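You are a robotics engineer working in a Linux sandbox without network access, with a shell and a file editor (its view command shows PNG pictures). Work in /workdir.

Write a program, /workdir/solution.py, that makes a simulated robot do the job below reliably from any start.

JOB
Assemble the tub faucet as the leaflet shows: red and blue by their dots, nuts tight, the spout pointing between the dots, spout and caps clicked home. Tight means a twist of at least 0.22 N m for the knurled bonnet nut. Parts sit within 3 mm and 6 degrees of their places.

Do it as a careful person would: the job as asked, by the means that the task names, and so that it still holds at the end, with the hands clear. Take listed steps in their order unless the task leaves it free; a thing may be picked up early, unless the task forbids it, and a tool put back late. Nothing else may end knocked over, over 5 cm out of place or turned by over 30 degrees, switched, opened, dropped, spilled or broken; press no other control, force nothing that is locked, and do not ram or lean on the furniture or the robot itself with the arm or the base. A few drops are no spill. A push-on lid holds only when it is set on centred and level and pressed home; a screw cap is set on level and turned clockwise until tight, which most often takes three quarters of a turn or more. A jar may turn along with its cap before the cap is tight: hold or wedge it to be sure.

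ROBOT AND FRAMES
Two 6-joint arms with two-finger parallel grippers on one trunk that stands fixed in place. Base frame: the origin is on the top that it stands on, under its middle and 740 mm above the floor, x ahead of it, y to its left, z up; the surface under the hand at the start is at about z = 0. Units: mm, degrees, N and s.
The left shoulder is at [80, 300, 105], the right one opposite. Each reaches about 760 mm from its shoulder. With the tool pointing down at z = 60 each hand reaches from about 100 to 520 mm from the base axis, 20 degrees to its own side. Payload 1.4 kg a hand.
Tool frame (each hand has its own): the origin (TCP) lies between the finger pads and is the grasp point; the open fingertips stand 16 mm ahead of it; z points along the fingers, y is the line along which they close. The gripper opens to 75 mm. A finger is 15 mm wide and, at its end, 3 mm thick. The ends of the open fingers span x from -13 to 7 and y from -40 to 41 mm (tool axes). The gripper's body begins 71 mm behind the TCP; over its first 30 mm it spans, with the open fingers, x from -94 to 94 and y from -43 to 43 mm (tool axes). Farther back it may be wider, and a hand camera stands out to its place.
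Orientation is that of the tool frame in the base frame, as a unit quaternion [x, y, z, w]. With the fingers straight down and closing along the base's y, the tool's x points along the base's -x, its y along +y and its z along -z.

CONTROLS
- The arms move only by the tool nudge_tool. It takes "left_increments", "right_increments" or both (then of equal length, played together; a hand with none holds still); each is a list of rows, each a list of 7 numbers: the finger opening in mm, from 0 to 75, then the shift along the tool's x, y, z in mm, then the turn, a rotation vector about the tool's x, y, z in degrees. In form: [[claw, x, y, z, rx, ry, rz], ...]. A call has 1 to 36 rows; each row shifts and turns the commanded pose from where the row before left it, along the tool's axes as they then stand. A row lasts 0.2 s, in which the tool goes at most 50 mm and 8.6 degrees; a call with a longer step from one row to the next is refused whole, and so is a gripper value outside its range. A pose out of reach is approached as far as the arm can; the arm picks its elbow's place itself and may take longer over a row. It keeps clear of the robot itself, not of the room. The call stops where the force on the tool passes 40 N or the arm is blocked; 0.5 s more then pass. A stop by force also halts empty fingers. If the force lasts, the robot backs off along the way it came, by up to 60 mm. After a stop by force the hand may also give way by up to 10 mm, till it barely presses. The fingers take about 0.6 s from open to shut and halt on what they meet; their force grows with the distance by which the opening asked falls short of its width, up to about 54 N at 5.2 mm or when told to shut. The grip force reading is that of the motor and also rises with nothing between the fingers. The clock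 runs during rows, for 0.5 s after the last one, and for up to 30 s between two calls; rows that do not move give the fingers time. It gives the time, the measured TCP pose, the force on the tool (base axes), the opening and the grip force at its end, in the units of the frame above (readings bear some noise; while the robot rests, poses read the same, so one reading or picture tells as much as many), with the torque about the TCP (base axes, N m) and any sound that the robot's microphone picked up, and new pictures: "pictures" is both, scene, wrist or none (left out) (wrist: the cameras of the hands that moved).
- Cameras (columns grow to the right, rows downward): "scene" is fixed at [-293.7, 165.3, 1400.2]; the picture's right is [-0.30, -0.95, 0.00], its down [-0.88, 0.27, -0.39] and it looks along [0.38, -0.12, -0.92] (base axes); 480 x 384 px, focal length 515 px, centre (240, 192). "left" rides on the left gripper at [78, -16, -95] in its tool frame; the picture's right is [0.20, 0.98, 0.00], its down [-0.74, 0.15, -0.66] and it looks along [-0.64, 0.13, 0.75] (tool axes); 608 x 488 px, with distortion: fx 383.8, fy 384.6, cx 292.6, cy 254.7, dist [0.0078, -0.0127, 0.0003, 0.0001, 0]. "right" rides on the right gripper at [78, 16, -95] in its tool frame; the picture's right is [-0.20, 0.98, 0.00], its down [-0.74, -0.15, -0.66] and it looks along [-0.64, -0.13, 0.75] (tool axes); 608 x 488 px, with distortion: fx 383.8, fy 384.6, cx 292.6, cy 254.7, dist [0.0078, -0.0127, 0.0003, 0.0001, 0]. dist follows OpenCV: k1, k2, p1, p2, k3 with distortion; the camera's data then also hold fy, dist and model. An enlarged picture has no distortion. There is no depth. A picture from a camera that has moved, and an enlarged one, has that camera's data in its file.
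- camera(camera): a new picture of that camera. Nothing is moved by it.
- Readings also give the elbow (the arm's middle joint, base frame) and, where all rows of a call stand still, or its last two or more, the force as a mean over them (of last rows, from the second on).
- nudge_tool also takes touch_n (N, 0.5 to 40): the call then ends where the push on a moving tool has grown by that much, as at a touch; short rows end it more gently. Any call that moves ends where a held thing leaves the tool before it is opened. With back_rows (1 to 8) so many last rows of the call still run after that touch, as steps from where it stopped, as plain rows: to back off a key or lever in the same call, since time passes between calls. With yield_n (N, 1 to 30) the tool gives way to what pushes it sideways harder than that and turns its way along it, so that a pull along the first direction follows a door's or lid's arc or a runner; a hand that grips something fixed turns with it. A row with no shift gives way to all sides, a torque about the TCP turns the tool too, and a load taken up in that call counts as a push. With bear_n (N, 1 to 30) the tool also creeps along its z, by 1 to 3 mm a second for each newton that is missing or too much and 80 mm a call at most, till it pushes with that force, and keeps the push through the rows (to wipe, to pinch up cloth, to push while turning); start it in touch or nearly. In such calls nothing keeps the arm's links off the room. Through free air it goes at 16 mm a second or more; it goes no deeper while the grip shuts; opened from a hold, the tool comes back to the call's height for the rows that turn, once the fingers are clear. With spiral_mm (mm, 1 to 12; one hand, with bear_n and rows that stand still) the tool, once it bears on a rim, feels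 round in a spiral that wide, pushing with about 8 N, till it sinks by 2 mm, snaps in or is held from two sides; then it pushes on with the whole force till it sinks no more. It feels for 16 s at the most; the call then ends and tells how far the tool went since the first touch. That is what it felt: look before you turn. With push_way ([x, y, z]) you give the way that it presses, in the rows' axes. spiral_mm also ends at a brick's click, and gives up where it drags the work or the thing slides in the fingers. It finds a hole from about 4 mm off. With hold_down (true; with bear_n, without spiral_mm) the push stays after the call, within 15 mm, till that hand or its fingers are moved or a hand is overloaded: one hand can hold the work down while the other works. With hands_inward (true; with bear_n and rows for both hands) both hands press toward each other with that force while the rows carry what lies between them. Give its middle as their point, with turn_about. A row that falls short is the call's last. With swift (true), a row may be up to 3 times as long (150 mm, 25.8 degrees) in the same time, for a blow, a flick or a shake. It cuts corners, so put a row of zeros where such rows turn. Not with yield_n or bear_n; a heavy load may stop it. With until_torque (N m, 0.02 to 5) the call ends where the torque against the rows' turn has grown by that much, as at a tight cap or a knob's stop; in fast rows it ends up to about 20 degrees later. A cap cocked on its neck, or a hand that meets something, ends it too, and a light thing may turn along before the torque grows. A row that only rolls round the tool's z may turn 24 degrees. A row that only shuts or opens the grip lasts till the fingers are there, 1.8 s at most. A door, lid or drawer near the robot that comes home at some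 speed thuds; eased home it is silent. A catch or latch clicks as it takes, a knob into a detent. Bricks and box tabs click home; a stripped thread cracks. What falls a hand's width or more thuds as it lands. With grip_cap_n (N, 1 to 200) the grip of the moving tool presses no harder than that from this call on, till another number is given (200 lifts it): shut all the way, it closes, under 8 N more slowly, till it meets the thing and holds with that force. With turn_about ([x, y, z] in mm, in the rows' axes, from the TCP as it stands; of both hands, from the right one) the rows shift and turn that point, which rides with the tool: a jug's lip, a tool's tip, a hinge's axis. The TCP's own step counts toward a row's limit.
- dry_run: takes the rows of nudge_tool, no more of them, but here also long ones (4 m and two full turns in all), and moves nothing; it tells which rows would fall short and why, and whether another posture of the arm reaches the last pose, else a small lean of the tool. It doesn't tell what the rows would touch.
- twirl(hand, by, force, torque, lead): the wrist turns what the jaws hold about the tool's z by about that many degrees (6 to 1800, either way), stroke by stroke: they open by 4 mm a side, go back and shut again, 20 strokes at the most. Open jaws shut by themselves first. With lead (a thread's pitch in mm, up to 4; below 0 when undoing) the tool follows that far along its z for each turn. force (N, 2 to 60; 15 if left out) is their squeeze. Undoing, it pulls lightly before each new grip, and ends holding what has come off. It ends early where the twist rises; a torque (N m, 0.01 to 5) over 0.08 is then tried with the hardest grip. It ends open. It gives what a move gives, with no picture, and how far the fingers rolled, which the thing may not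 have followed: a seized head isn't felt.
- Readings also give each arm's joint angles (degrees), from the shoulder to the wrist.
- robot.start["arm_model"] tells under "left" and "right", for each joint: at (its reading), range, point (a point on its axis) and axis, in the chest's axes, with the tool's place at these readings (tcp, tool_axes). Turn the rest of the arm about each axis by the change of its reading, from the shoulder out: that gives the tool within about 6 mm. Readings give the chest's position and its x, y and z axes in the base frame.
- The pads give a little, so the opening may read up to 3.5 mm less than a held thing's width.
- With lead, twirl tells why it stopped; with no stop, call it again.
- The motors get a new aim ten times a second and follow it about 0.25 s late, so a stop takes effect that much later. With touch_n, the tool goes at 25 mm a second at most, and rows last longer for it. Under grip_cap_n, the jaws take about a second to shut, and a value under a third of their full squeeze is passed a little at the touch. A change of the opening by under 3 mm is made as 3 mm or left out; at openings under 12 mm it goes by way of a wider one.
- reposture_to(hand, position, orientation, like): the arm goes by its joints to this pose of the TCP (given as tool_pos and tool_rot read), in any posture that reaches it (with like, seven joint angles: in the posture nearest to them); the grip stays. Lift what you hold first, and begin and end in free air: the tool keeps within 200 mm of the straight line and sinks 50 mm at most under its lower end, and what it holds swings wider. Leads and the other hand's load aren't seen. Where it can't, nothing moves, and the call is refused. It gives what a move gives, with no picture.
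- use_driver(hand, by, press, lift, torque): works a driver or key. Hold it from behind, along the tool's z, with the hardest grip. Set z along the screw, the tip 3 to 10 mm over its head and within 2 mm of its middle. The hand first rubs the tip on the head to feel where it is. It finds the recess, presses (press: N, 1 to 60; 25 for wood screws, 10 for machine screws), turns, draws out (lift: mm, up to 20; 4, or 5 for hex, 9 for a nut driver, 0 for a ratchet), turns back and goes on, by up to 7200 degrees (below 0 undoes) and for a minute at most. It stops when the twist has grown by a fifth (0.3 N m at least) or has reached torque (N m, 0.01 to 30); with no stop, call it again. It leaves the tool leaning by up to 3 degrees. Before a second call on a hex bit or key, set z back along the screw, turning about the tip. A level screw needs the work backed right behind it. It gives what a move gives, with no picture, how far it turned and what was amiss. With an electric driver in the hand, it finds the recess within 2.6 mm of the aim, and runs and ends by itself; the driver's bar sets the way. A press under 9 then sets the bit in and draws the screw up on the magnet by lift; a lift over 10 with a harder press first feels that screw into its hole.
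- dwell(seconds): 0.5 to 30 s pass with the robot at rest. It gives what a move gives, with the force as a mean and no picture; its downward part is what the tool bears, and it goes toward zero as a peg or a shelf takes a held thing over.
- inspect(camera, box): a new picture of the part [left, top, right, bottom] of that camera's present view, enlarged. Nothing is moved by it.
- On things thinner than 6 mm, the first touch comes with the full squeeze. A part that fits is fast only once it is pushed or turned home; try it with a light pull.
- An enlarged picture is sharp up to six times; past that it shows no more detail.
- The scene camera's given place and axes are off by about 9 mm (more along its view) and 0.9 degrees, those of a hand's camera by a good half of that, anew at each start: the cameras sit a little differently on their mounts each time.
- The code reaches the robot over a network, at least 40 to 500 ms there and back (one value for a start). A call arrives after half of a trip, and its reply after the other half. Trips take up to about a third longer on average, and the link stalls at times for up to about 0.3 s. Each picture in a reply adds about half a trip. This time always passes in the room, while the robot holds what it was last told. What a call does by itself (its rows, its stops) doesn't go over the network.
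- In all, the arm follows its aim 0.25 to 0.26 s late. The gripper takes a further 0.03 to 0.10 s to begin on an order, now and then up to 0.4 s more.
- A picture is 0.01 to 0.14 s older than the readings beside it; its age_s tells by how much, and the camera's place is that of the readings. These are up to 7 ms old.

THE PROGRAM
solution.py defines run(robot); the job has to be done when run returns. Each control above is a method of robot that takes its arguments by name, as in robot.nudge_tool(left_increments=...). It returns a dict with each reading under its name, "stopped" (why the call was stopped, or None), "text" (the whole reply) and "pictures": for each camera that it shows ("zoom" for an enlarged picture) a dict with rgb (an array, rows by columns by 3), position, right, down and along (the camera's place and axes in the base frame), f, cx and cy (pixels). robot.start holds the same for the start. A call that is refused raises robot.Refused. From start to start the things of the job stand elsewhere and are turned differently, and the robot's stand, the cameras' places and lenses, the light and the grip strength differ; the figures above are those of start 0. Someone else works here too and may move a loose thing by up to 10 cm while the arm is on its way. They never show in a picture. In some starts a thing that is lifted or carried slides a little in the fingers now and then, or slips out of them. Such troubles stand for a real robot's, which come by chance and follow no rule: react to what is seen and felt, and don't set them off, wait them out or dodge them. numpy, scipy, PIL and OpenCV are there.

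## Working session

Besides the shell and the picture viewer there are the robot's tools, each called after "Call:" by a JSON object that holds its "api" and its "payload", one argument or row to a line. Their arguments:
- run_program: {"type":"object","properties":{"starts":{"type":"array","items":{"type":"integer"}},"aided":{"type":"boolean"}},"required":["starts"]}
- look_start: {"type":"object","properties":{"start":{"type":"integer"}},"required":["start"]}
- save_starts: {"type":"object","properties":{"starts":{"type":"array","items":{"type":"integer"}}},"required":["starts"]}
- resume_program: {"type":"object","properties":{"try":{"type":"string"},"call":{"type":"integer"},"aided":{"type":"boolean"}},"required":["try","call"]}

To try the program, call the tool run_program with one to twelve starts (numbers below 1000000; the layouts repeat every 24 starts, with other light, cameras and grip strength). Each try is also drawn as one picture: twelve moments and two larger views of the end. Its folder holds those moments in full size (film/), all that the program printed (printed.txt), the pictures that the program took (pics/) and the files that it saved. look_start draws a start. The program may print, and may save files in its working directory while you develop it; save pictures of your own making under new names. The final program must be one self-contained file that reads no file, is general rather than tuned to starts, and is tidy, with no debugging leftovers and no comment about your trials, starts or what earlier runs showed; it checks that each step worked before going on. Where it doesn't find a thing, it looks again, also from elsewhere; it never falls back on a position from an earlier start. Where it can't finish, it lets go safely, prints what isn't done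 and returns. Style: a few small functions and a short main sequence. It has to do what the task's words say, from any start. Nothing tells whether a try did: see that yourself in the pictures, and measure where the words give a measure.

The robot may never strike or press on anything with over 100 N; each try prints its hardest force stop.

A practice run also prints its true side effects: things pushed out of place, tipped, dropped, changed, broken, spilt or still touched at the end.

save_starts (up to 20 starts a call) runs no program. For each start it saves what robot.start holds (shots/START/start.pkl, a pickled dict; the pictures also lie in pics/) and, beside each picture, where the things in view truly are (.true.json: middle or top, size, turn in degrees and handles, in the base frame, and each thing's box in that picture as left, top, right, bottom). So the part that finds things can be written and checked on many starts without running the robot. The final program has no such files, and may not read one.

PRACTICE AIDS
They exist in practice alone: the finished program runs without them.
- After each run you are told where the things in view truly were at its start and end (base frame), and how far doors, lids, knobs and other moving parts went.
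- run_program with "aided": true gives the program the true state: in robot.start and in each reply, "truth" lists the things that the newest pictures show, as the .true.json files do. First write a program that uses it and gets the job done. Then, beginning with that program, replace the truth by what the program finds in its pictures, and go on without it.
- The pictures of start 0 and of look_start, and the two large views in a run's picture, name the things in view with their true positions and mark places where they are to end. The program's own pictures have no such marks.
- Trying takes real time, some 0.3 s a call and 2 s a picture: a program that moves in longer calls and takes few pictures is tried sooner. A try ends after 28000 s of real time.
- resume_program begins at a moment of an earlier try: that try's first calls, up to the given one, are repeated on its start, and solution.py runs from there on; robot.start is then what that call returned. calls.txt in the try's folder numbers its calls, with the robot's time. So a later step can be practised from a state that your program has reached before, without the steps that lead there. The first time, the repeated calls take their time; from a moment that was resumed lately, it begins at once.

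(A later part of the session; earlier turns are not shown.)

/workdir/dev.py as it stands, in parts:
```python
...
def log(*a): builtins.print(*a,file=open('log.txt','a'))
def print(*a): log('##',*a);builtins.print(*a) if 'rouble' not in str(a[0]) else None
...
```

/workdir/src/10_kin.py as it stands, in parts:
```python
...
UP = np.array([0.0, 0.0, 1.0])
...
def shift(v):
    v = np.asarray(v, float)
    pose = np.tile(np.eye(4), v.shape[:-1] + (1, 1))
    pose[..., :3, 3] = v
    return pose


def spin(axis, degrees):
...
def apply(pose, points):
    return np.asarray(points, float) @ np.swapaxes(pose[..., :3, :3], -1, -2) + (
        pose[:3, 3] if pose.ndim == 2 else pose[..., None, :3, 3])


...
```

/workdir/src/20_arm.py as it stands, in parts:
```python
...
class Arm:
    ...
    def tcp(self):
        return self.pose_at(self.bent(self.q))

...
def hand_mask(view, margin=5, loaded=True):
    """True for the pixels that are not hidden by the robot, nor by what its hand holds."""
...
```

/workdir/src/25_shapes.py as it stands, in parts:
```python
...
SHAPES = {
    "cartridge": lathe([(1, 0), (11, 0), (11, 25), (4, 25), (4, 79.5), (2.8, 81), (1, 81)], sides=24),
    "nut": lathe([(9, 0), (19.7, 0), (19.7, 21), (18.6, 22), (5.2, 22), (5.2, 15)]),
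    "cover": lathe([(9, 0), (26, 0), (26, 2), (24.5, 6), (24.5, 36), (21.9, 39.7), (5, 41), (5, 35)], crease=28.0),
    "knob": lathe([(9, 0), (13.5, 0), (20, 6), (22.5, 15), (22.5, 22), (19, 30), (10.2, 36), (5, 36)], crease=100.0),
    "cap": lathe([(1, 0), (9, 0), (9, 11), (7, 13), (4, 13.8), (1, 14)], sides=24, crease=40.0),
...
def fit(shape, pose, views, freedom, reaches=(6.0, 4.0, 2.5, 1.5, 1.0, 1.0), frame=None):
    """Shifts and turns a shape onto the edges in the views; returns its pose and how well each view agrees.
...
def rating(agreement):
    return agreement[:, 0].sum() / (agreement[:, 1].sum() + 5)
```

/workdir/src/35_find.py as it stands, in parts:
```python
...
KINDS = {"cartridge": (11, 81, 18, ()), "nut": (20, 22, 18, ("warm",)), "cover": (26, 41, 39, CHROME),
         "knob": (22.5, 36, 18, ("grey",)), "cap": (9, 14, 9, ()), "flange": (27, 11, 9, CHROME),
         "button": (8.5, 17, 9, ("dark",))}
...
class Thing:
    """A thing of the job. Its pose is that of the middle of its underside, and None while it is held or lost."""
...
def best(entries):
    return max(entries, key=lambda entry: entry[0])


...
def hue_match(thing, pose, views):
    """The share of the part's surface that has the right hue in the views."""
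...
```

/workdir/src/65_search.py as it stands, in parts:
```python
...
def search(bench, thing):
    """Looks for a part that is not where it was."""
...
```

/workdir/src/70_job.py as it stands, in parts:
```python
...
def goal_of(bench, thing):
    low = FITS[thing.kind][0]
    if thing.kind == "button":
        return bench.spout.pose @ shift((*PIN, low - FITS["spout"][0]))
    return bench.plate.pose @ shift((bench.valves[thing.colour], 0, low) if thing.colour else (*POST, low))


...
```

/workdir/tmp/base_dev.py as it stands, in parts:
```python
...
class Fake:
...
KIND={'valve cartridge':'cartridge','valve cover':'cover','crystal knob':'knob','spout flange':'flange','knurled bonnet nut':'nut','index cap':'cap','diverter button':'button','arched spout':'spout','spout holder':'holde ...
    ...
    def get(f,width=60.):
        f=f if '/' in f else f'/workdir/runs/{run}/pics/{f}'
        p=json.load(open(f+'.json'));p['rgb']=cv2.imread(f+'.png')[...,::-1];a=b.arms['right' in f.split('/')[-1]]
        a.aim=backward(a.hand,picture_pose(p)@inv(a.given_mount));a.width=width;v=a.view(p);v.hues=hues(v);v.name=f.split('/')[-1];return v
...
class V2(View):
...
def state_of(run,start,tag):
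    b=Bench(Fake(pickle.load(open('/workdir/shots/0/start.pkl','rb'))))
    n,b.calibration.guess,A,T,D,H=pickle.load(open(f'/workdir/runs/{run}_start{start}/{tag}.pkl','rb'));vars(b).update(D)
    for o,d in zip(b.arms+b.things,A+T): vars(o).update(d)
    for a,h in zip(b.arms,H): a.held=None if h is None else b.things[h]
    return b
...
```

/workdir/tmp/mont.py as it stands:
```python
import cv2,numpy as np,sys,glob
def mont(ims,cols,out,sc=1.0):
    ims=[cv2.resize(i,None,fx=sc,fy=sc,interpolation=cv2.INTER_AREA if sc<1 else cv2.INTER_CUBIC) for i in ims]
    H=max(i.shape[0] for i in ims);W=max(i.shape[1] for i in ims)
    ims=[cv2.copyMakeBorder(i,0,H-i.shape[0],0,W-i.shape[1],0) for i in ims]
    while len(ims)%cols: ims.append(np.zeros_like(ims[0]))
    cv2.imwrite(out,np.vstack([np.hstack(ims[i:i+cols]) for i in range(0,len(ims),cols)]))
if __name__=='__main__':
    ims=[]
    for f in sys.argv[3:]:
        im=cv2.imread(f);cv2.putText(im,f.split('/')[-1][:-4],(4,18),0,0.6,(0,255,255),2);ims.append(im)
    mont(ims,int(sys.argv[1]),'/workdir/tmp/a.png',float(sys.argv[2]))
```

```bash
cd /workdir && cat tmp/ed.py tmp/base_dev.py tmp/pl.py tmp/l.sh tmp/d7.py build.py; ls runs | tail -30; ls runs/029_start20/views | tail -30
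```

```text
def sub(f,a,b):
    f='/workdir/'+f;s=open(f).read();assert s.count(a)==1,(f,a[:60],s.count(a));open(f,'w').write(s.replace(a,b))
def func(f,name,new):
    """replace top-level def/class `name` by new text"""
    import re
    f='/workdir/'+f;s=open(f).read();m=re.search(r'^(def|class) '+name+r'\b.*?(?=^\S|\Z)',s,re.S|re.M)
    m=re.search(r'^(?:def|class) '+name+r'\b[^\n]*\n(?:(?:[ \t][^\n]*)?\n)*',s,re.M);assert m,(f,name)
    open(f,'w').write((s[:m.start()]+(new.strip('\n')+'\n\n\n' if new.strip() else '')+s[m.end():]).rstrip('\n')+'\n')
import os,glob,sys
os.environ['OMP_NUM_THREADS']='1';os.environ['OPENBLAS_NUM_THREADS']='1'
import pickle,time,json
for _f in sorted(glob.glob('/workdir/src/*.py')): exec(compile(open(_f).read(),_f,'exec'))
np.set_printoptions(precision=2,suppress=True,linewidth=170)
sys.path.insert(0,'/workdir/tmp')
from mont import mont
class Fake:
    def __init__(s,start): s.start=start
def load_survey(run):
    start,out=pickle.load(open(f'/workdir/runs/{run}/survey.pkl','rb'))
    rb=Fake(start);arms=[Arm(rb,h) for h in BASE];views=[];truth={};arms[0].other,arms[1].other=arms[::-1]
    for t in start.get('truth',[]): truth[(t['name'],tuple(t['centre']))]=t
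    for aims,r in out:
        for t in r.get('truth',[]): truth[(t['name'],tuple(t['centre']))]=t
        for a in arms: a.aim=aims[a.hand];a.note(r)
        for a in arms: views.append(a.view(r['pictures'][a.hand]))
    return arms,views,list(truth.values())
def load_dense(run,arms):
    _,V=pickle.load(open(f'/workdir/runs/{run}/views.pkl','rb'));views=[]
    for h,aim,r in V:
        a=[x for x in arms if x.hand==h][0];a.aim=aim;a.note(r);views.append(a.view(r['pictures'][h]))
    return views
RUNS=(0,1,3,5,6,8,11,13,17,20,22,23)
KIND={'valve cartridge':'cartridge','valve cover':'cover','crystal knob':'knob','spout flange':'flange','knurled bonnet nut':'nut','index cap':'cap','diverter button':'button','arched spout':'spout','spout holder':'holder','faucet deck plate':'plate'}
def true_pose(t):
    T=shift(np.array(t['centre'])*[1,1,0])@spin(2,t['yaw'])
    return T@shift(SEAT) if t['name']=='arched spout' else T
def calibrated(s,fresh=False):
    arms,views,truth=load_survey(f'008_start{s}');c=Calibration(arms);f=f'/workdir/tmp/cal{s}.pkl'
    if fresh or not os.path.exists(f):
        spots=c.begin(views);pickle.dump((c.guess,c.matches,c.marks,spots),open(f,'wb'))
    else:
        c.views=views;c.guess,c.matches,c.marks,spots=pickle.load(open(f,'rb'));c.cameras(c.guess)
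        for v in views: v.place()
    return c,spots,truth
def draw(v,shape,pose,im=None,sc=1):
    im=cv2.resize(v.rgb[...,::-1],None,fx=sc,fy=sc,interpolation=cv2.INTER_CUBIC) if im is None else im
    for p in outline(shape,pose,v)[1]: cv2.circle(im,tuple(((p+.5)*sc-.5).round().astype(int)),1 if sc>1 else 0,(0,255,255),-1)
    return im
def load_close(s,arms):
    import re
    L=[l for l in open(f'/workdir/runs/010_start{s}/log.txt') if not l.startswith(' ')]
    F=sorted(glob.glob(f'/workdir/runs/010_start{s}/pics/*_zoom.png'));views=[]
    for l,f in zip(L,F):
        h='left' if ' left ' in l else 'right';a=[x for x in arms if x.hand==h][0]
        aim,d,_=[np.array(x.split(),float) for x in re.findall(r'\[(.*?)\]',l)]
        n=int(f.split('/')[-1][:3])-1;f=f'/workdir/runs/010_start{s}/pics/{n:03d}_{h}'
        p=json.load(open(f+'.json'));p['rgb']=cv2.imread(f+'.png')[...,::-1];a.aim=aim;a.width=75.;views.append(a.view(p));views[-1].name=l.split(h)[0].strip()
    return views
def rigid(A,B):
    a,b=A.mean(0),B.mean(0);H=(A-a).T@(B-b);T=spin(2,np.degrees(np.arctan2(H[0,1]-H[1,0],H[0,0]+H[1,1])));T[:2,3]=(b-apply(T,a))[:2];return T
def align(views,truth):
    P=[t for t in truth if KIND.get(t['name']) in('cap','nut','cover','flange','button','cartridge','knob') and not t['tilt']]
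    T=np.eye(4)
    for r in(16,0,0):
        out=[]
        for t in P:
            S=SHAPES[KIND[t['name']]];p0=T@true_pose(t);vs=sorted([v for v in views if v.shows(v.project(p0[:3,3]))],key=lambda v:norm(v.eye-p0[:3,3]))[:7]
            if r and KIND[t['name']] not in('cap','nut','cartridge'): continue
            b=max(((rating(a),p) for x in np.arange(-r,r+1,16) for y in np.arange(-r,r+1,16) for p,a in[fit(S,shift([x,y,0])@p0,vs,[10,10,6,0,0,0],(12,9,6,4,2,1.5,1))]),key=lambda t:t[0])
            out.append((t,b[1],b[0],len(vs)))
        A=np.array([true_pose(o[0])[:3,3] for o in out]);B=np.array([o[1][:3,3] for o in out]);k=np.array([o[2]>.25 for o in out])
        for lim in(12,6,4):
            T=rigid(A[k],B[k]);e=B-apply(T,A);k2=k&(norm(e[:,:2],axis=1)<lim);k=k2 if k2.sum()>2 else k
    return T,out,e
_view=Arm.view
def _v(self,picture):
    v=_view(self,picture);v.q=backward(self.hand,picture_pose(picture)@inv(self.given_mount));v.sign=self.aim-v.q;return v
Arm.view=_v
def all_truth(s):
    T={}
    for f in glob.glob(f'/workdir/shots/{s}/pics/*.true.json'):
        for t in json.load(open(f))['things']: T[(t['name'],tuple(t['centre']))]=t
    if s in RUNS:
        st,out=pickle.load(open(f'/workdir/runs/008_start{s}/survey.pkl','rb'))
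        for _,r in out:
            for t in r.get('truth',[]): T[(t['name'],tuple(t['centre']))]=t
    return list(T.values())
def run_views(run,pkl='found'):
    rb=Fake(pickle.load(open('/workdir/shots/0/start.pkl','rb')));b=Bench(rb)
    n,b.calibration.guess,A,T,b.fixed,H=pickle.load(open(f'/workdir/runs/{run}/{pkl}.pkl','rb'))
    for o,d in zip(b.arms+b.things,A+T): vars(o).update(d)
    def get(f,width=60.):
        f=f if '/' in f else f'/workdir/runs/{run}/pics/{f}'
        p=json.load(open(f+'.json'));p['rgb']=cv2.imread(f+'.png')[...,::-1];a=b.arms['right' in f.split('/')[-1]]
        a.aim=backward(a.hand,picture_pose(p)@inv(a.given_mount));a.width=width;v=a.view(p);v.hues=hues(v);v.name=f.split('/')[-1];return v
    return b,get,[f[:-4] for f in sorted(glob.glob(f'/workdir/runs/{run}/pics/*t.png'))]
def crop(v,c,r=80,sc=4,shape=None,pose=None):
    im=cv2.resize(v.rgb[...,::-1],None,fx=sc,fy=sc,interpolation=cv2.INTER_CUBIC)
    if shape is not None: im=draw(v,shape,pose,im,sc)
    x,y=(v.project(c)*sc).astype(int);im=cv2.copyMakeBorder(im,*[r*sc]*4,0);return im[y:y+2*r*sc,x:x+2*r*sc]
class V2(View):
    def __init__(s,f):
        d=pickle.load(open(f,'rb'));s.body=[];vars(s).update(d);s.rgb=cv2.imdecode(d['png'],1);s.room=hand_mask(s,3,False)
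        s.arm=type('A',(),{'tint':d['tint']});s.hues=hues(s)
def state_of(run,start,tag):
    b=Bench(Fake(pickle.load(open('/workdir/shots/0/start.pkl','rb'))))
    n,b.calibration.guess,A,T,D,H=pickle.load(open(f'/workdir/runs/{run}_start{start}/{tag}.pkl','rb'));vars(b).update(D)
    for o,d in zip(b.arms+b.things,A+T): vars(o).update(d)
    for a,h in zip(b.arms,H): a.held=None if h is None else b.things[h]
    return b
def lean_of(g): return round(float(np.degrees(np.arctan2(-g[2,0],-g[2,2]))))
exec(open('/workdir/tmp/base_dev.py').read())
def bench_from(s):
    start=pickle.load(open(f'/workdir/shots/{s}/start.pkl','rb'));b=Bench(Fake(start));b.table=np.ones(TABLE.shape[:2],bool);b.valves={'red':-115,'blue':115}
    if s in(5,22,23,8):
        exec(open('/workdir/tmp/t.py').read().split('\n',1)[1].split('if __name__')[0],globals());f=stock(s);b.table=f.table
    for t in all_truth(s):
        k=KIND.get(t['name'])
        if k:
            th=[x for x in b.things if x.kind==k and x.pose is None][0];th.pose=true_pose(t)
            if t['tilt']>45: th.pose=min([x.pose for x in f.things if x.kind==k],key=lambda p:p[2,2])
        elif t['name']=='leaflet': b.fixed.append(block(true_pose(t)@shift((0,-97,0))@spin(0,-30)@shift((0,30,0)),(450,60,310)))
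    if b.holder.pose is None: b.holder.pose=b.spout.pose@inv(shift(SEAT))
    return b
if __name__=='__main__':
  for s in map(int,sys.argv[1:]):
    b=bench_from(s);line=f'{s}: ';t0=time.time()
    for t in b.parts:
        z,top=FITS[t.kind][:2];goal=b.plate.pose@shift((*((b.valves[t.colour],0) if t.colour else np.add(POST,PIN) if t.kind=='button' else POST),z))
        if t.pose is not None:
          line+=t.kind[:3]+' '
          for leg in range(3):
            C=choices(b,t,goal,rise_to(t))
            if not C: line+='FAIL ';break
            c,a,g,spot=C[0];lean=np.degrees(np.arctan2(-g[2,0],-g[2,2]))
            line+=f"{a.hand[0]}{lean:.0f}({c:.0f})"+(f'[y{g[1,3]:.0f}]' if t.kind=='spout' else '')+(' ' if spot is None else f'>{step_between(goal,spot)[5]:.0f}>' if t.kind=='spout' else '>')
            if spot is None: break
            t.pose=spot
        t.pose=goal
    print(line,round(time.time()-t0))
#!/bin/bash
# l.sh run start from_pattern to_pattern [grep -v pattern]
sed -n "/$3/,/${4:-zzzz}/p" /workdir/runs/$1_start$2/log.txt | grep -v "SAVED\|${5:-zzzz}" | sed 's/  */ /g; s/\[ /[/g; s/ \]/]/g' | cut -c1-${W:-150}
exec(open('/workdir/tmp/base_dev.py').read())
for st in (8,23):
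  b=state_of('027',st,'put_on_flange');sp=b.spout;P0=sp.pose;a=b.arms[0];goal=goal_of(b,sp)
  to=apply(inv(P0),BASE['left']);turn=np.degrees(np.arctan2(to[0],-to[1]));print(st,'turn',turn)
  poses,costs=grips(sp)
  arc=P0@spin(2,np.linspace(0,turn,9));b0=b.blocks(sp)
  e=np.maximum.accumulate(effort(a,arc[:,None]@poses[:,0],38,gap_for(sp),b0),0)
  for k in range(0,9,2):
    sp.pose=arc[k]@spin(0,4*(k>1));C=choices(b,sp,goal,rise_to(sp));j=e[k].argmin()
    print(' ',round(turn*k/8),'swing',round(e[k,j],1),lean_of(poses[j,0]),round(poses[j,0,1,3]),'then',[(round(c),lean_of(g),round(g[1,3]),None if r is None else round(step_between(goal,r)[5])) for c,_,g,r in C[:3]])
import sys,glob
# usage: build.py [extra files appended] ; dev header unless --final
final='--final' in sys.argv
files=sorted(glob.glob('/workdir/src/*.py'))+[a for a in sys.argv[1:] if not a.startswith('--')]
txt='\n\n'.join(open(f).read().rstrip('\n')+'\n' for f in files)
open('/workdir/solution.py','w').write(txt)
compile(txt,'solution.py','exec');print(len(txt.splitlines()),'lines')
024_start3
024_start5
024_start9
025_start2
025_start5
026_start0
026_start1
026_start2
026_start22
026_start23
026_start5
026_start6
026_start8
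027_start0
027_start10
027_start12
027_start14
027_start21
027_start23
027_start4
027_start8
028_start32
028_start47
028_start56
028_start8
029_start20
029_start32
029_start47
029_start56
029_start8
0247_look2.pkl
0253_look0.pkl
0253_look1.pkl
0258_look0.pkl
0258_look1.pkl
0263_look0.pkl
0263_look1.pkl
0269_look0.pkl
0275_look0.pkl
0275_look1.pkl
0280_look0.pkl
0280_look1.pkl
0285_look0.pkl
0285_look1.pkl
0289_look0.pkl
0289_look1.pkl
0293_look0.pkl
0293_look1.pkl
0299_look0.pkl
0299_look1.pkl
0305_look0.pkl
0305_look1.pkl
0309_look0.pkl
0309_look1.pkl
0314_look0.pkl
0314_look1.pkl
0318_look0.pkl
0318_look1.pkl
0322_look0.pkl
0322_look1.pkl
```

```bash
cd /workdir && grep -h "leant\|would meet" runs/02[679]*/log.txt | cut -c1-250 | head -20; for f in runs/02[679]*/log.txt; do echo $f $(grep -c "leant\|would meet" $f); done
```

```text
   ! 88 dry_run ["left hand would fall short: row 25 (row 25: the arm would meet the robot's body; short by 3.0 mm and 0.0 degrees; another posture of the arm reaches the last pose)"]
   ! 62 nudge_tool ['right hand out of reach, approached as far as the arm can: row 8 (row 8: the arm would meet the other arm; short by 5.0 mm and 1.0 degrees)']
   ! 110 nudge_tool ['right hand out of reach, approached as far as the arm can: row 36 (row 36: the arm would meet the other arm; short by 5.0 mm and 0.0 degrees)', 'the left upper arm leant on something, up to 10 N']
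   ! 111 reposture_to ['the left upper arm leant on something, up to 10 N']
   ! 112 nudge_tool ['the left upper arm leant on something, up to 4 N']
   ! 543 dry_run ["left hand would fall short: row 9, 10, 11, 12, 13, 14, 15, 16, 17, 18, 19, 20, 21, 22, 23, 24, 25, 26, 27 (row 9: the arm would meet the robot's body; short by 12.0 mm and 2.0 degrees; another posture of the arm reaches the last po
   ! 544 dry_run ["left hand would fall short: row 10, 11, 12, 13, 14, 15, 16, 17, 18, 19, 20, 21, 22, 23, 24, 25, 26, 27 (row 10: the arm would meet the robot's body; short by 38.0 mm and 6.0 degrees; another posture of the arm reaches the last pose
   ! 637 dry_run ['left hand would fall short: row 26 (row 26: the arm would meet the other arm; short by 5.0 mm and 0.0 degrees; another posture of the arm reaches the last pose)']
   ! 638 dry_run ['left hand would fall short: row 26 (row 26: the arm would meet the other arm; short by 6.0 mm and 0.0 degrees; another posture of the arm reaches the last pose)']
   ! 731 nudge_tool ['the left forearm leant on something, up to 6 N']
   ! 732 nudge_tool ['the left forearm leant on something, up to 7 N']
   ! 733 nudge_tool ['the left forearm leant on something, up to 8 N']
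   ! 734 nudge_tool ['the left forearm leant on something, up to 8 N']
   ! 735 nudge_tool ['the left forearm leant on something, up to 7 N']
   ! 492 nudge_tool ['left hand out of reach, approached as far as the arm can: row 3 (row 3: the arm would meet the other arm; short by 3.0 mm and 1.0 degrees)']
   ! 46 nudge_tool ['the left upper arm leant on something, up to 6 N']
   ! 47 reposture_to ['the left upper arm leant on something, up to 6 N']
   ! 50 nudge_tool ['the left upper arm leant on something, up to 4 N']
   ! 268 nudge_tool ['left hand out of reach, approached as far as the arm can: row 5 (row 5: the arm would meet the other arm; short by 20.0 mm and 3.0 degrees)']
   ! 171 nudge_tool ['right hand out of reach, approached as far as the arm can: row 7 (row 7: the arm would meet the other arm; short by 6.0 mm and 1.0 degrees)', 'the right forearm leant on something, up to 7 N']
runs/026_start0/log.txt 1
runs/026_start1/log.txt 0
runs/026_start2/log.txt 6
runs/026_start22/log.txt 2
runs/026_start23/log.txt 0
runs/026_start5/log.txt 5
runs/026_start6/log.txt 0
runs/026_start8/log.txt 0
runs/027_start0/log.txt 0
runs/027_start10/log.txt 1
runs/027_start12/log.txt 0
runs/027_start14/log.txt 0
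runs/027_start21/log.txt 0
runs/027_start23/log.txt 0
runs/027_start4/log.txt 3
runs/027_start8/log.txt 0
runs/029_start20/log.txt 1
runs/029_start32/log.txt 0
runs/029_start47/log.txt 0
runs/029_start56/log.txt 0
runs/029_start8/log.txt 2
```

```bash
cd /workdir && grep -n -B4 -A5 "leant\|would meet the other" runs/026_start2/log.txt | cut -c1-200 | sed 's/  */ /g' | head -70; echo; grep -n -B3 -A4 "leant" runs/027_start4/log.txt runs/029_start8/log.txt | cut -c1-220 | sed 's/  */ /g'| head -50
```

```text
2- found car .12/22 car .38/3 nut .48/2 nut .51/2 cov NONE cov .33/1 kno .30/2 kno .24/1 cap .42/2 cap .45/2 fla .48/3 spo .35/3 but .21/3 hol .35/3 pla .34/2 
3- [23] looked at [339.4 554. 95.6] ['l290', 'l294', 'l289']
4- [52] looked at [ 288.2 -311.6 9.6] ['r292', 'r290']
5- [57] looked at [520.2 213.3 7.6] ['l290', 'l290']
6: ! 62 nudge_tool ['right hand out of reach, approached as far as the arm can: row 8 (row 8: the arm would meet the other arm; short by 5.0 mm and 1.0 degrees)']
7-## a look is left out: a move fell short
8- [63] looked at [ 98.3 421.3 10.9] ['r371']
9- found car .37/1 car .33/2 nut .47/2 nut .53/2 cov .35/2 cov NONE kno .31/1 kno .27/2 cap .42/2 cap .45/2 fla .46/3 spo .38/2 but .22/2 hol .37/2 pla .44/2 
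10- [68] looked at [ 130 -500 0] ['r290', 'r290']
11- [73] looked at [ 380 -500 0] ['r290', 'r292']
--
15- [95] looked at [ 630 -250 0] ['r287', 'r288']
16- [100] looked at [130 0 0] ['l291', 'l289']
17- [104] looked at [380 0 0] ['l290', 'l292']
18- [108] looked at [630 0 0] ['l369', 'l370']
19: ! 110 nudge_tool ['right hand out of reach, approached as far as the arm can: row 36 (row 36: the arm would meet the other arm; short by 5.0 mm and 0.0 degrees)', 'the left upper arm leant on so
20: ! 111 reposture_to ['the left upper arm leant on something, up to 10 N']
21-## a look is left out: a move fell short
22: ! 112 nudge_tool ['the left upper arm leant on something, up to 4 N']
23- [113] looked at [130 250 0] ['r289']
24- [118] looked at [380 250 0] ['l290', 'l288']
25- [122] looked at [630 250 0] ['l369', 'l370']
26- [127] looked at [130 500 0] ['l290', 'l291']
27- [132] looked at [380 500 0] ['l290', 'l287']

runs/027_start4/log.txt-1-STEP find_things
runs/027_start4/log.txt-2- found car .43/1 car .36/2 nut .47/1 nut .56/1 cov .32/1 cov .43/1 kno .29/1 kno .32/2 cap .51/1 cap .46/1 fla .49/1 spo .44/2 but .21/1 hol .37/1 pla .52/1 
runs/027_start4/log.txt-3- [22] looked at [354.5 416.3 95.9] ['l289', 'l290', 'l290']
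runs/027_start4/log.txt:4: ! 46 nudge_tool ['the left upper arm leant on something, up to 6 N']
runs/027_start4/log.txt:5: ! 47 reposture_to ['the left upper arm leant on something, up to 6 N']
runs/027_start4/log.txt-6- [48] looked at [210.2 307.9 10.2] ['r289', 'r282']
runs/027_start4/log.txt-7- found car .50/0 car .36/1 nut .52/2 nut .49/0 cov .42/2 cov .37/1 kno .32/1 kno .26/1 cap .44/2 cap .37/0 fla .42/0 spo .40/1 but .27/0 hol .40/1 pla .54/0 
runs/027_start4/log.txt-8-SAVED find_things 48 t 130.4 cpu 17 MB 274
runs/027_start4/log.txt-9-STEP put_on_red_cartridge
runs/027_start4/log.txt-10- plan red cartridge right lean 24.0 at [214.2 220. 1.3] relay None
runs/027_start4/log.txt:11: ! 50 nudge_tool ['the left upper arm leant on something, up to 4 N']
runs/027_start4/log.txt-12- [51] settle 0.69 moved [ 1.3 -0.1 -0.9] 0.0 err [ 1.4 -0.1 -0.1] yaw 0.0 88.0
runs/027_start4/log.txt-13- [61] inhand 0.79 [208. 194.4 102.3] tilt 0.2 tcp in part 53.4 w 6.8 err [ 2. -1.6 2.3] true tilt 0
runs/027_start4/log.txt-14- [64] inhand 0.76 [366.7 -86.4 123.1] tilt 0.5 tcp in part 53.4 w 6.8 err [ 1.7 -1.4 2.1] true tilt 1
runs/027_start4/log.txt-15- sight [ 360.1 -105.2 50. ] moved [ 0.1 -1.4] aside [ 6.7 16.9] rated [0.49, 0.26, 0.17, 0.18, 0.23]
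--
runs/029_start8/log.txt-34- [163] inhand 0.45 [231.6 354.4 141.2] tilt 2.0 tcp in part 103.2 w 39.2 err [3.6 2.4 1.2] true tilt 3 yaw -107.0 -105.0
runs/029_start8/log.txt-35- [163] enter True depth 4.2 [285.2 336.1 80.3] miss [ 0.2 0.8 24.4] F [-0.4, 0.5, -3.5] -0.04 w 39.2
runs/029_start8/log.txt-36- left spout [229.7 351.2 115.9] -106.1 truth ([226.0, 351.0, 116.0], [51.0, 181.0], 3, -107.0)
runs/029_start8/log.txt:37: ! 171 nudge_tool ['right hand out of reach, approached as far as the arm can: row 7 (row 7: the arm would meet the other arm; short by 6.0 mm and 1.0 degrees)', 'the right forearm leant on s
runs/029_start8/log.txt:38: ! 172 reposture_to ['the right forearm leant on something, up to 7 N']
runs/029_start8/log.txt-39-## a look is left out: a move fell short
runs/029_start8/log.txt-40- [179] looked at [246.5 346.4 115.9] ['r289', 'r229', 'r290']
runs/029_start8/log.txt-41- on_post 0.39 [227.2 354.4 113.8] -108.7 4.1 ([226.0, 351.0, 116.0], [51.0, 181.0], 3, -107.0)
runs/029_start8/log.txt-42- found spo .39/4 
```

```bash
cd /workdir && cat > tmp/r1.py <<'E'
import glob,re,collections,numpy as np
D=collections.defaultdict(list)
for f in glob.glob('/workdir/runs/02[679]_*/log.txt'):
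    k=None
    for l in open(f):
        if l.startswith('STEP'): k=l.split('_')[-1].strip()
        m=re.search(r'\[(\d+)\] inhand ([\d.]+).* err \[(.*?)\]',l)
        if m: D[k].append((float(m[2]),np.linalg.norm(np.array(m[3].split(),float)),f.split('/')[-2],m[1]))
for k,v in D.items():
    r=np.array([x[0] for x in v]);e=np.array([x[1] for x in v])
    print(k,len(v),np.percentile(r,[0,5,25,50,100]).round(2),'err',np.percentile(e,[50,90,100]).round(1),[(x[0],round(x[1]),x[2][1:3]+x[2][9:],x[3]) for x in v if x[1]>6][:8])
E
python3 tmp/r1.py; ls runs/029_start20/views | grep -v look | head -40; ls runs/027_start0/views | wc -l;  ls runs/026_start0/views | wc -l
```

```text
cartridge 100 [0.55 0.6  0.67 0.7  0.82] err [1.9 3.5 4.9] []
nut 82 [0.42 0.57 0.64 0.68 0.82] err [2.1 3.1 5.1] []
cover 77 [0.34 0.44 0.51 0.55 0.68] err [2.  4.2 5.7] []
knob 81 [0.25 0.33 0.38 0.44 0.67] err [1.9 3.4 4.2] []
cap 81 [0.25 0.61 0.7  0.73 0.85] err [2.7 4.4 6.7] [(0.33, 7, '266', '632'), (0.71, 6, '262', '724'), (0.71, 6, '262', '725')]
flange 50 [0.51 0.54 0.57 0.6  0.77] err [1.9 3.1 3.9] []
spout 128 [0.11 0.13 0.18 0.36 0.69] err [  3.8  16.2 273.8] [(0.39, 18, '260', '713'), (0.38, 17, '260', '715'), (0.35, 6, '260', '758'), (0.42, 6, '260', '759'), (0.26, 274, '260', '869'), (0.27, 274, '260', '870'), (0.19, 11, '268', '708'), (0.18, 11, '268', '709')]
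button 41 [0.16 0.31 0.63 0.68 0.78] err [ 2.9  4.3 13.1] [(0.16, 10, '2920', '146'), (0.24, 11, '2920', '151'), (0.31, 13, '2920', '154')]
0051_rest_flange.pkl
0060_hold_flange.pkl
0063_hold_flange.pkl
0075_left_flange.pkl
0080_rest_spout.pkl
0099_hold1_spout.pkl
0099_hold2_spout.pkl
0099_hold3_spout.pkl
0099_hold_spout.pkl
0116_hold1_spout.pkl
0116_hold2_spout.pkl
0116_hold3_spout.pkl
0116_hold_spout.pkl
0132_left_spout.pkl
0136_rest_button.pkl
0146_hold_button.pkl
0151_hold_button.pkl
0154_hold_button.pkl
0176_left_button.pkl
0188_rest_button.pkl
0209_rest_button.pkl
137
107
```

```bash
cd /workdir && cat > tmp/r2.py <<'E'
exec(open('/workdir/tmp/base_dev.py').read())
import collections
def seer(v,kind,P,asides):
    pads=v.tcp@shift((2,0,6));found=[]
    for drop,tilt,aside in itertools.product((0,5,10,15),(0,-10,10),asides):
        guess=shift(-drop*UP)@pads@shift((aside,0,0))@spin(1,tilt)@inv(pads)@P
        pose,ag=fit(SHAPES[kind],guess,[v],(2.5,1.5,2.5,1,3,1),(4,2.5,1.5,1,0.7),pads)
        found.append((rating(ag)+0.07*(drop==tilt==aside==0)-0.03*(aside!=0),pose))
    return best(found)
F=[f for f in sorted(glob.glob('/workdir/runs/02[679]_*/views/*_hold_*.pkl')) if 'spout' not in f]
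rng=np.random.default_rng(0);R=collections.defaultdict(list);t0=time.time()
for f in list(rng.choice(F,90,replace=False))+[f for f in F if '029_start20' in f and 'button' in f]:
    v=V2(f);P=v.part;c=(0,0,KINDS[v.kind][1]/2)
    o=[]
    for off in (0,rng.choice([-9,9])):
        Q=v.tcp@shift((off,0,0))@inv(v.tcp)@P
        for A in((0,),(0,-7,7)):
            r,p=seer(v,v.kind,Q,A);o+=[round(r,2),round(norm(apply(p,c)-apply(P,c)),1)]
    R[v.kind].append(o)
    if '029_start20' in f: print(f[-22:],o)
for k,v in R.items():
    v=np.array(v);print(k,len(v),'max err',v[:,1::2].max(0),'n>2.5',(v[:,1::2]>2.5).sum(0))
print(time.time()-t0)
E
python3 tmp/r2.py
```

```text
s/0146_hold_button.pkl [np.float64(0.15), np.float64(0.5), np.float64(0.15), np.float64(0.5), np.float64(0.24), np.float64(8.0), np.float64(0.24), np.float64(8.0)]
s/0151_hold_button.pkl [np.float64(0.38), np.float64(0.6), np.float64(0.51), np.float64(9.4), np.float64(0.17), np.float64(24.1), np.float64(0.27), np.float64(1.2)]
s/0154_hold_button.pkl [np.float64(0.29), np.float64(0.2), np.float64(0.29), np.float64(0.2), np.float64(0.26), np.float64(18.2), np.float64(0.26), np.float64(18.2)]
nut 20 max err [ 1.   1.  11.3  1. ] n>2.5 [ 0  0 19  0]
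flange 9 max err [ 0.8  0.8 12.6  0.9] n>2.5 [0 0 9 0]
knob 15 max err [0.4 0.4 9.6 0.3] n>2.5 [ 0  0 15  0]
cover 10 max err [ 1.7  1.7 13.3  2.1] n>2.5 [ 0  0 10  0]
cartridge 23 max err [0.4 0.4 9.5 1.6] n>2.5 [ 0  0 22  0]
cap 7 max err [ 1.2  8.  17.4  9.3] n>2.5 [0 1 7 1]
button 9 max err [ 0.8  9.4 24.1 18.2] n>2.5 [0 1 8 2]
22.430718183517456
```

```bash
cd /workdir && cat > tmp/r2b.py <<'E'
exec(open('/workdir/tmp/r2.py').read().split('F=[')[0])
F=[f for f in sorted(glob.glob('/workdir/runs/02[679]_*/views/*_hold_*.pkl')) if 'spout' not in f]
for f in F:
    v=V2(f);P=v.part;c=(0,0,KINDS[v.kind][1]/2)
    r,p=seer(v,v.kind,P,(0,-6,6,-12,12));d=norm(apply(p,c)-apply(P,c))
    if d>2.2 or ('029_start20' in f and 'button' in f):
        t=min([np.array(t['centre']) for t in v.truth if KIND.get(t['name'])==v.kind],key=lambda t:norm(t-apply(P,c)))
        print(f[14:],round(r,2),round(d,1),apply(P,c)-t,apply(p,c)-t)
print(len(F))
E
time python3 tmp/r2b.py
cat > tmp/r3.py <<'E'
exec(open('/workdir/tmp/base_dev.py').read())
b=state_of('029',20,'put_on_spout');th=b.parts[-1];goal=goal_of(b,th)
def op(thing,goal,views):
    out=[]
    for height in (0, 4, 8, 13, 20, 28, 36):
        pose, agreement = fit(thing.shape, shift(height * UP) @ goal, views, (2, 2, 1.5, 0, 0, 0), (3, 2, 1.5, 1))
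        out.append((rating(agreement) + 0.06 * (height == 0), pose[2, 3] - goal[2, 3],hue_match(thing,pose,views)))
    return np.round(best(out),2)
V=[V2(f) for f in sorted(glob.glob('/workdir/runs/029_start20/views/0185_look*'))];print(len(V),op(th,goal,V))
import collections;R=collections.defaultdict(list)
for f in sorted(glob.glob('/workdir/runs/02[679]_*/views/*_left_*.pkl')):
    v=V2(f)
    if v.kind=='spout' or v.part[2,3]<30: continue
    v.room=hand_mask(v)
    R[v.kind].append(max([op(Thing(v.kind,c),v.part,[v]) for c in('red','blue')],key=lambda o:o[2]))
for k,r in R.items():
    r=np.array(r);print(k,len(r),'rating',np.sort(r[:,0])[:5],'hue',np.sort(r[:,2])[:5],np.median(r[:,2]))
E
python3 tmp/r3.py
```

```text
026_start6/views/0630_hold_cap.pkl 0.63 9.2 [-2.69  4.52 -2.13] [ 1.97 -3.32 -0.91]
026_start6/views/0632_hold_cap.pkl 0.63 9.4 [-2.94  6.01  0.41] [ 1.89 -1.95 -0.79]
027_start12/views/0605_hold_cap.pkl 0.69 2.3 [ 1.58 -2.64 -0.89] [ 1.59 -0.77  0.51]
029_start20/views/0146_hold_button.pkl 0.57 11.3 [-6.72  7.22  0.23] [ 0.23 -1.57  1.97]
029_start20/views/0151_hold_button.pkl 0.6 9.3 [  1.89 -11.1    0.69] [ 0.78 -1.9   1.28]
029_start20/views/0154_hold_button.pkl 0.59 11.4 [  1.06 -12.96  -0.46] [ 0.05 -1.79  1.32]
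512
3 [0.21 0.29 0.02]
cartridge 32 rating [0.46 0.49 0.49 0.52 0.52] hue [0.6  0.71 0.74 0.75 0.75] 0.81
nut 32 rating [0.49 0.51 0.51 0.51 0.53] hue [0.91 0.92 0.92 0.92 0.93] 0.95
cover 30 rating [0.26 0.29 0.32 0.37 0.39] hue [0.6  0.73 0.8  0.8  0.83] 0.89
knob 30 rating [0.29 0.3  0.36 0.38 0.39] hue [0.87 0.91 0.92 0.93 0.93] 0.94
cap 30 rating [0.7  0.7  0.74 0.76 0.76] hue [0.75 0.75 0.75 0.77 0.77] 0.81
flange 20 rating [0.31 0.32 0.32 0.36 0.37] hue [0.92 0.93 0.94 0.94 0.94] 0.95
button 16 rating [0.2  0.48 0.51 0.52 0.52] hue [0.   0.63 0.74 0.8  0.84] 0.845
real	1m18.907s
user	1m17.351s
sys	0m1.134s
```

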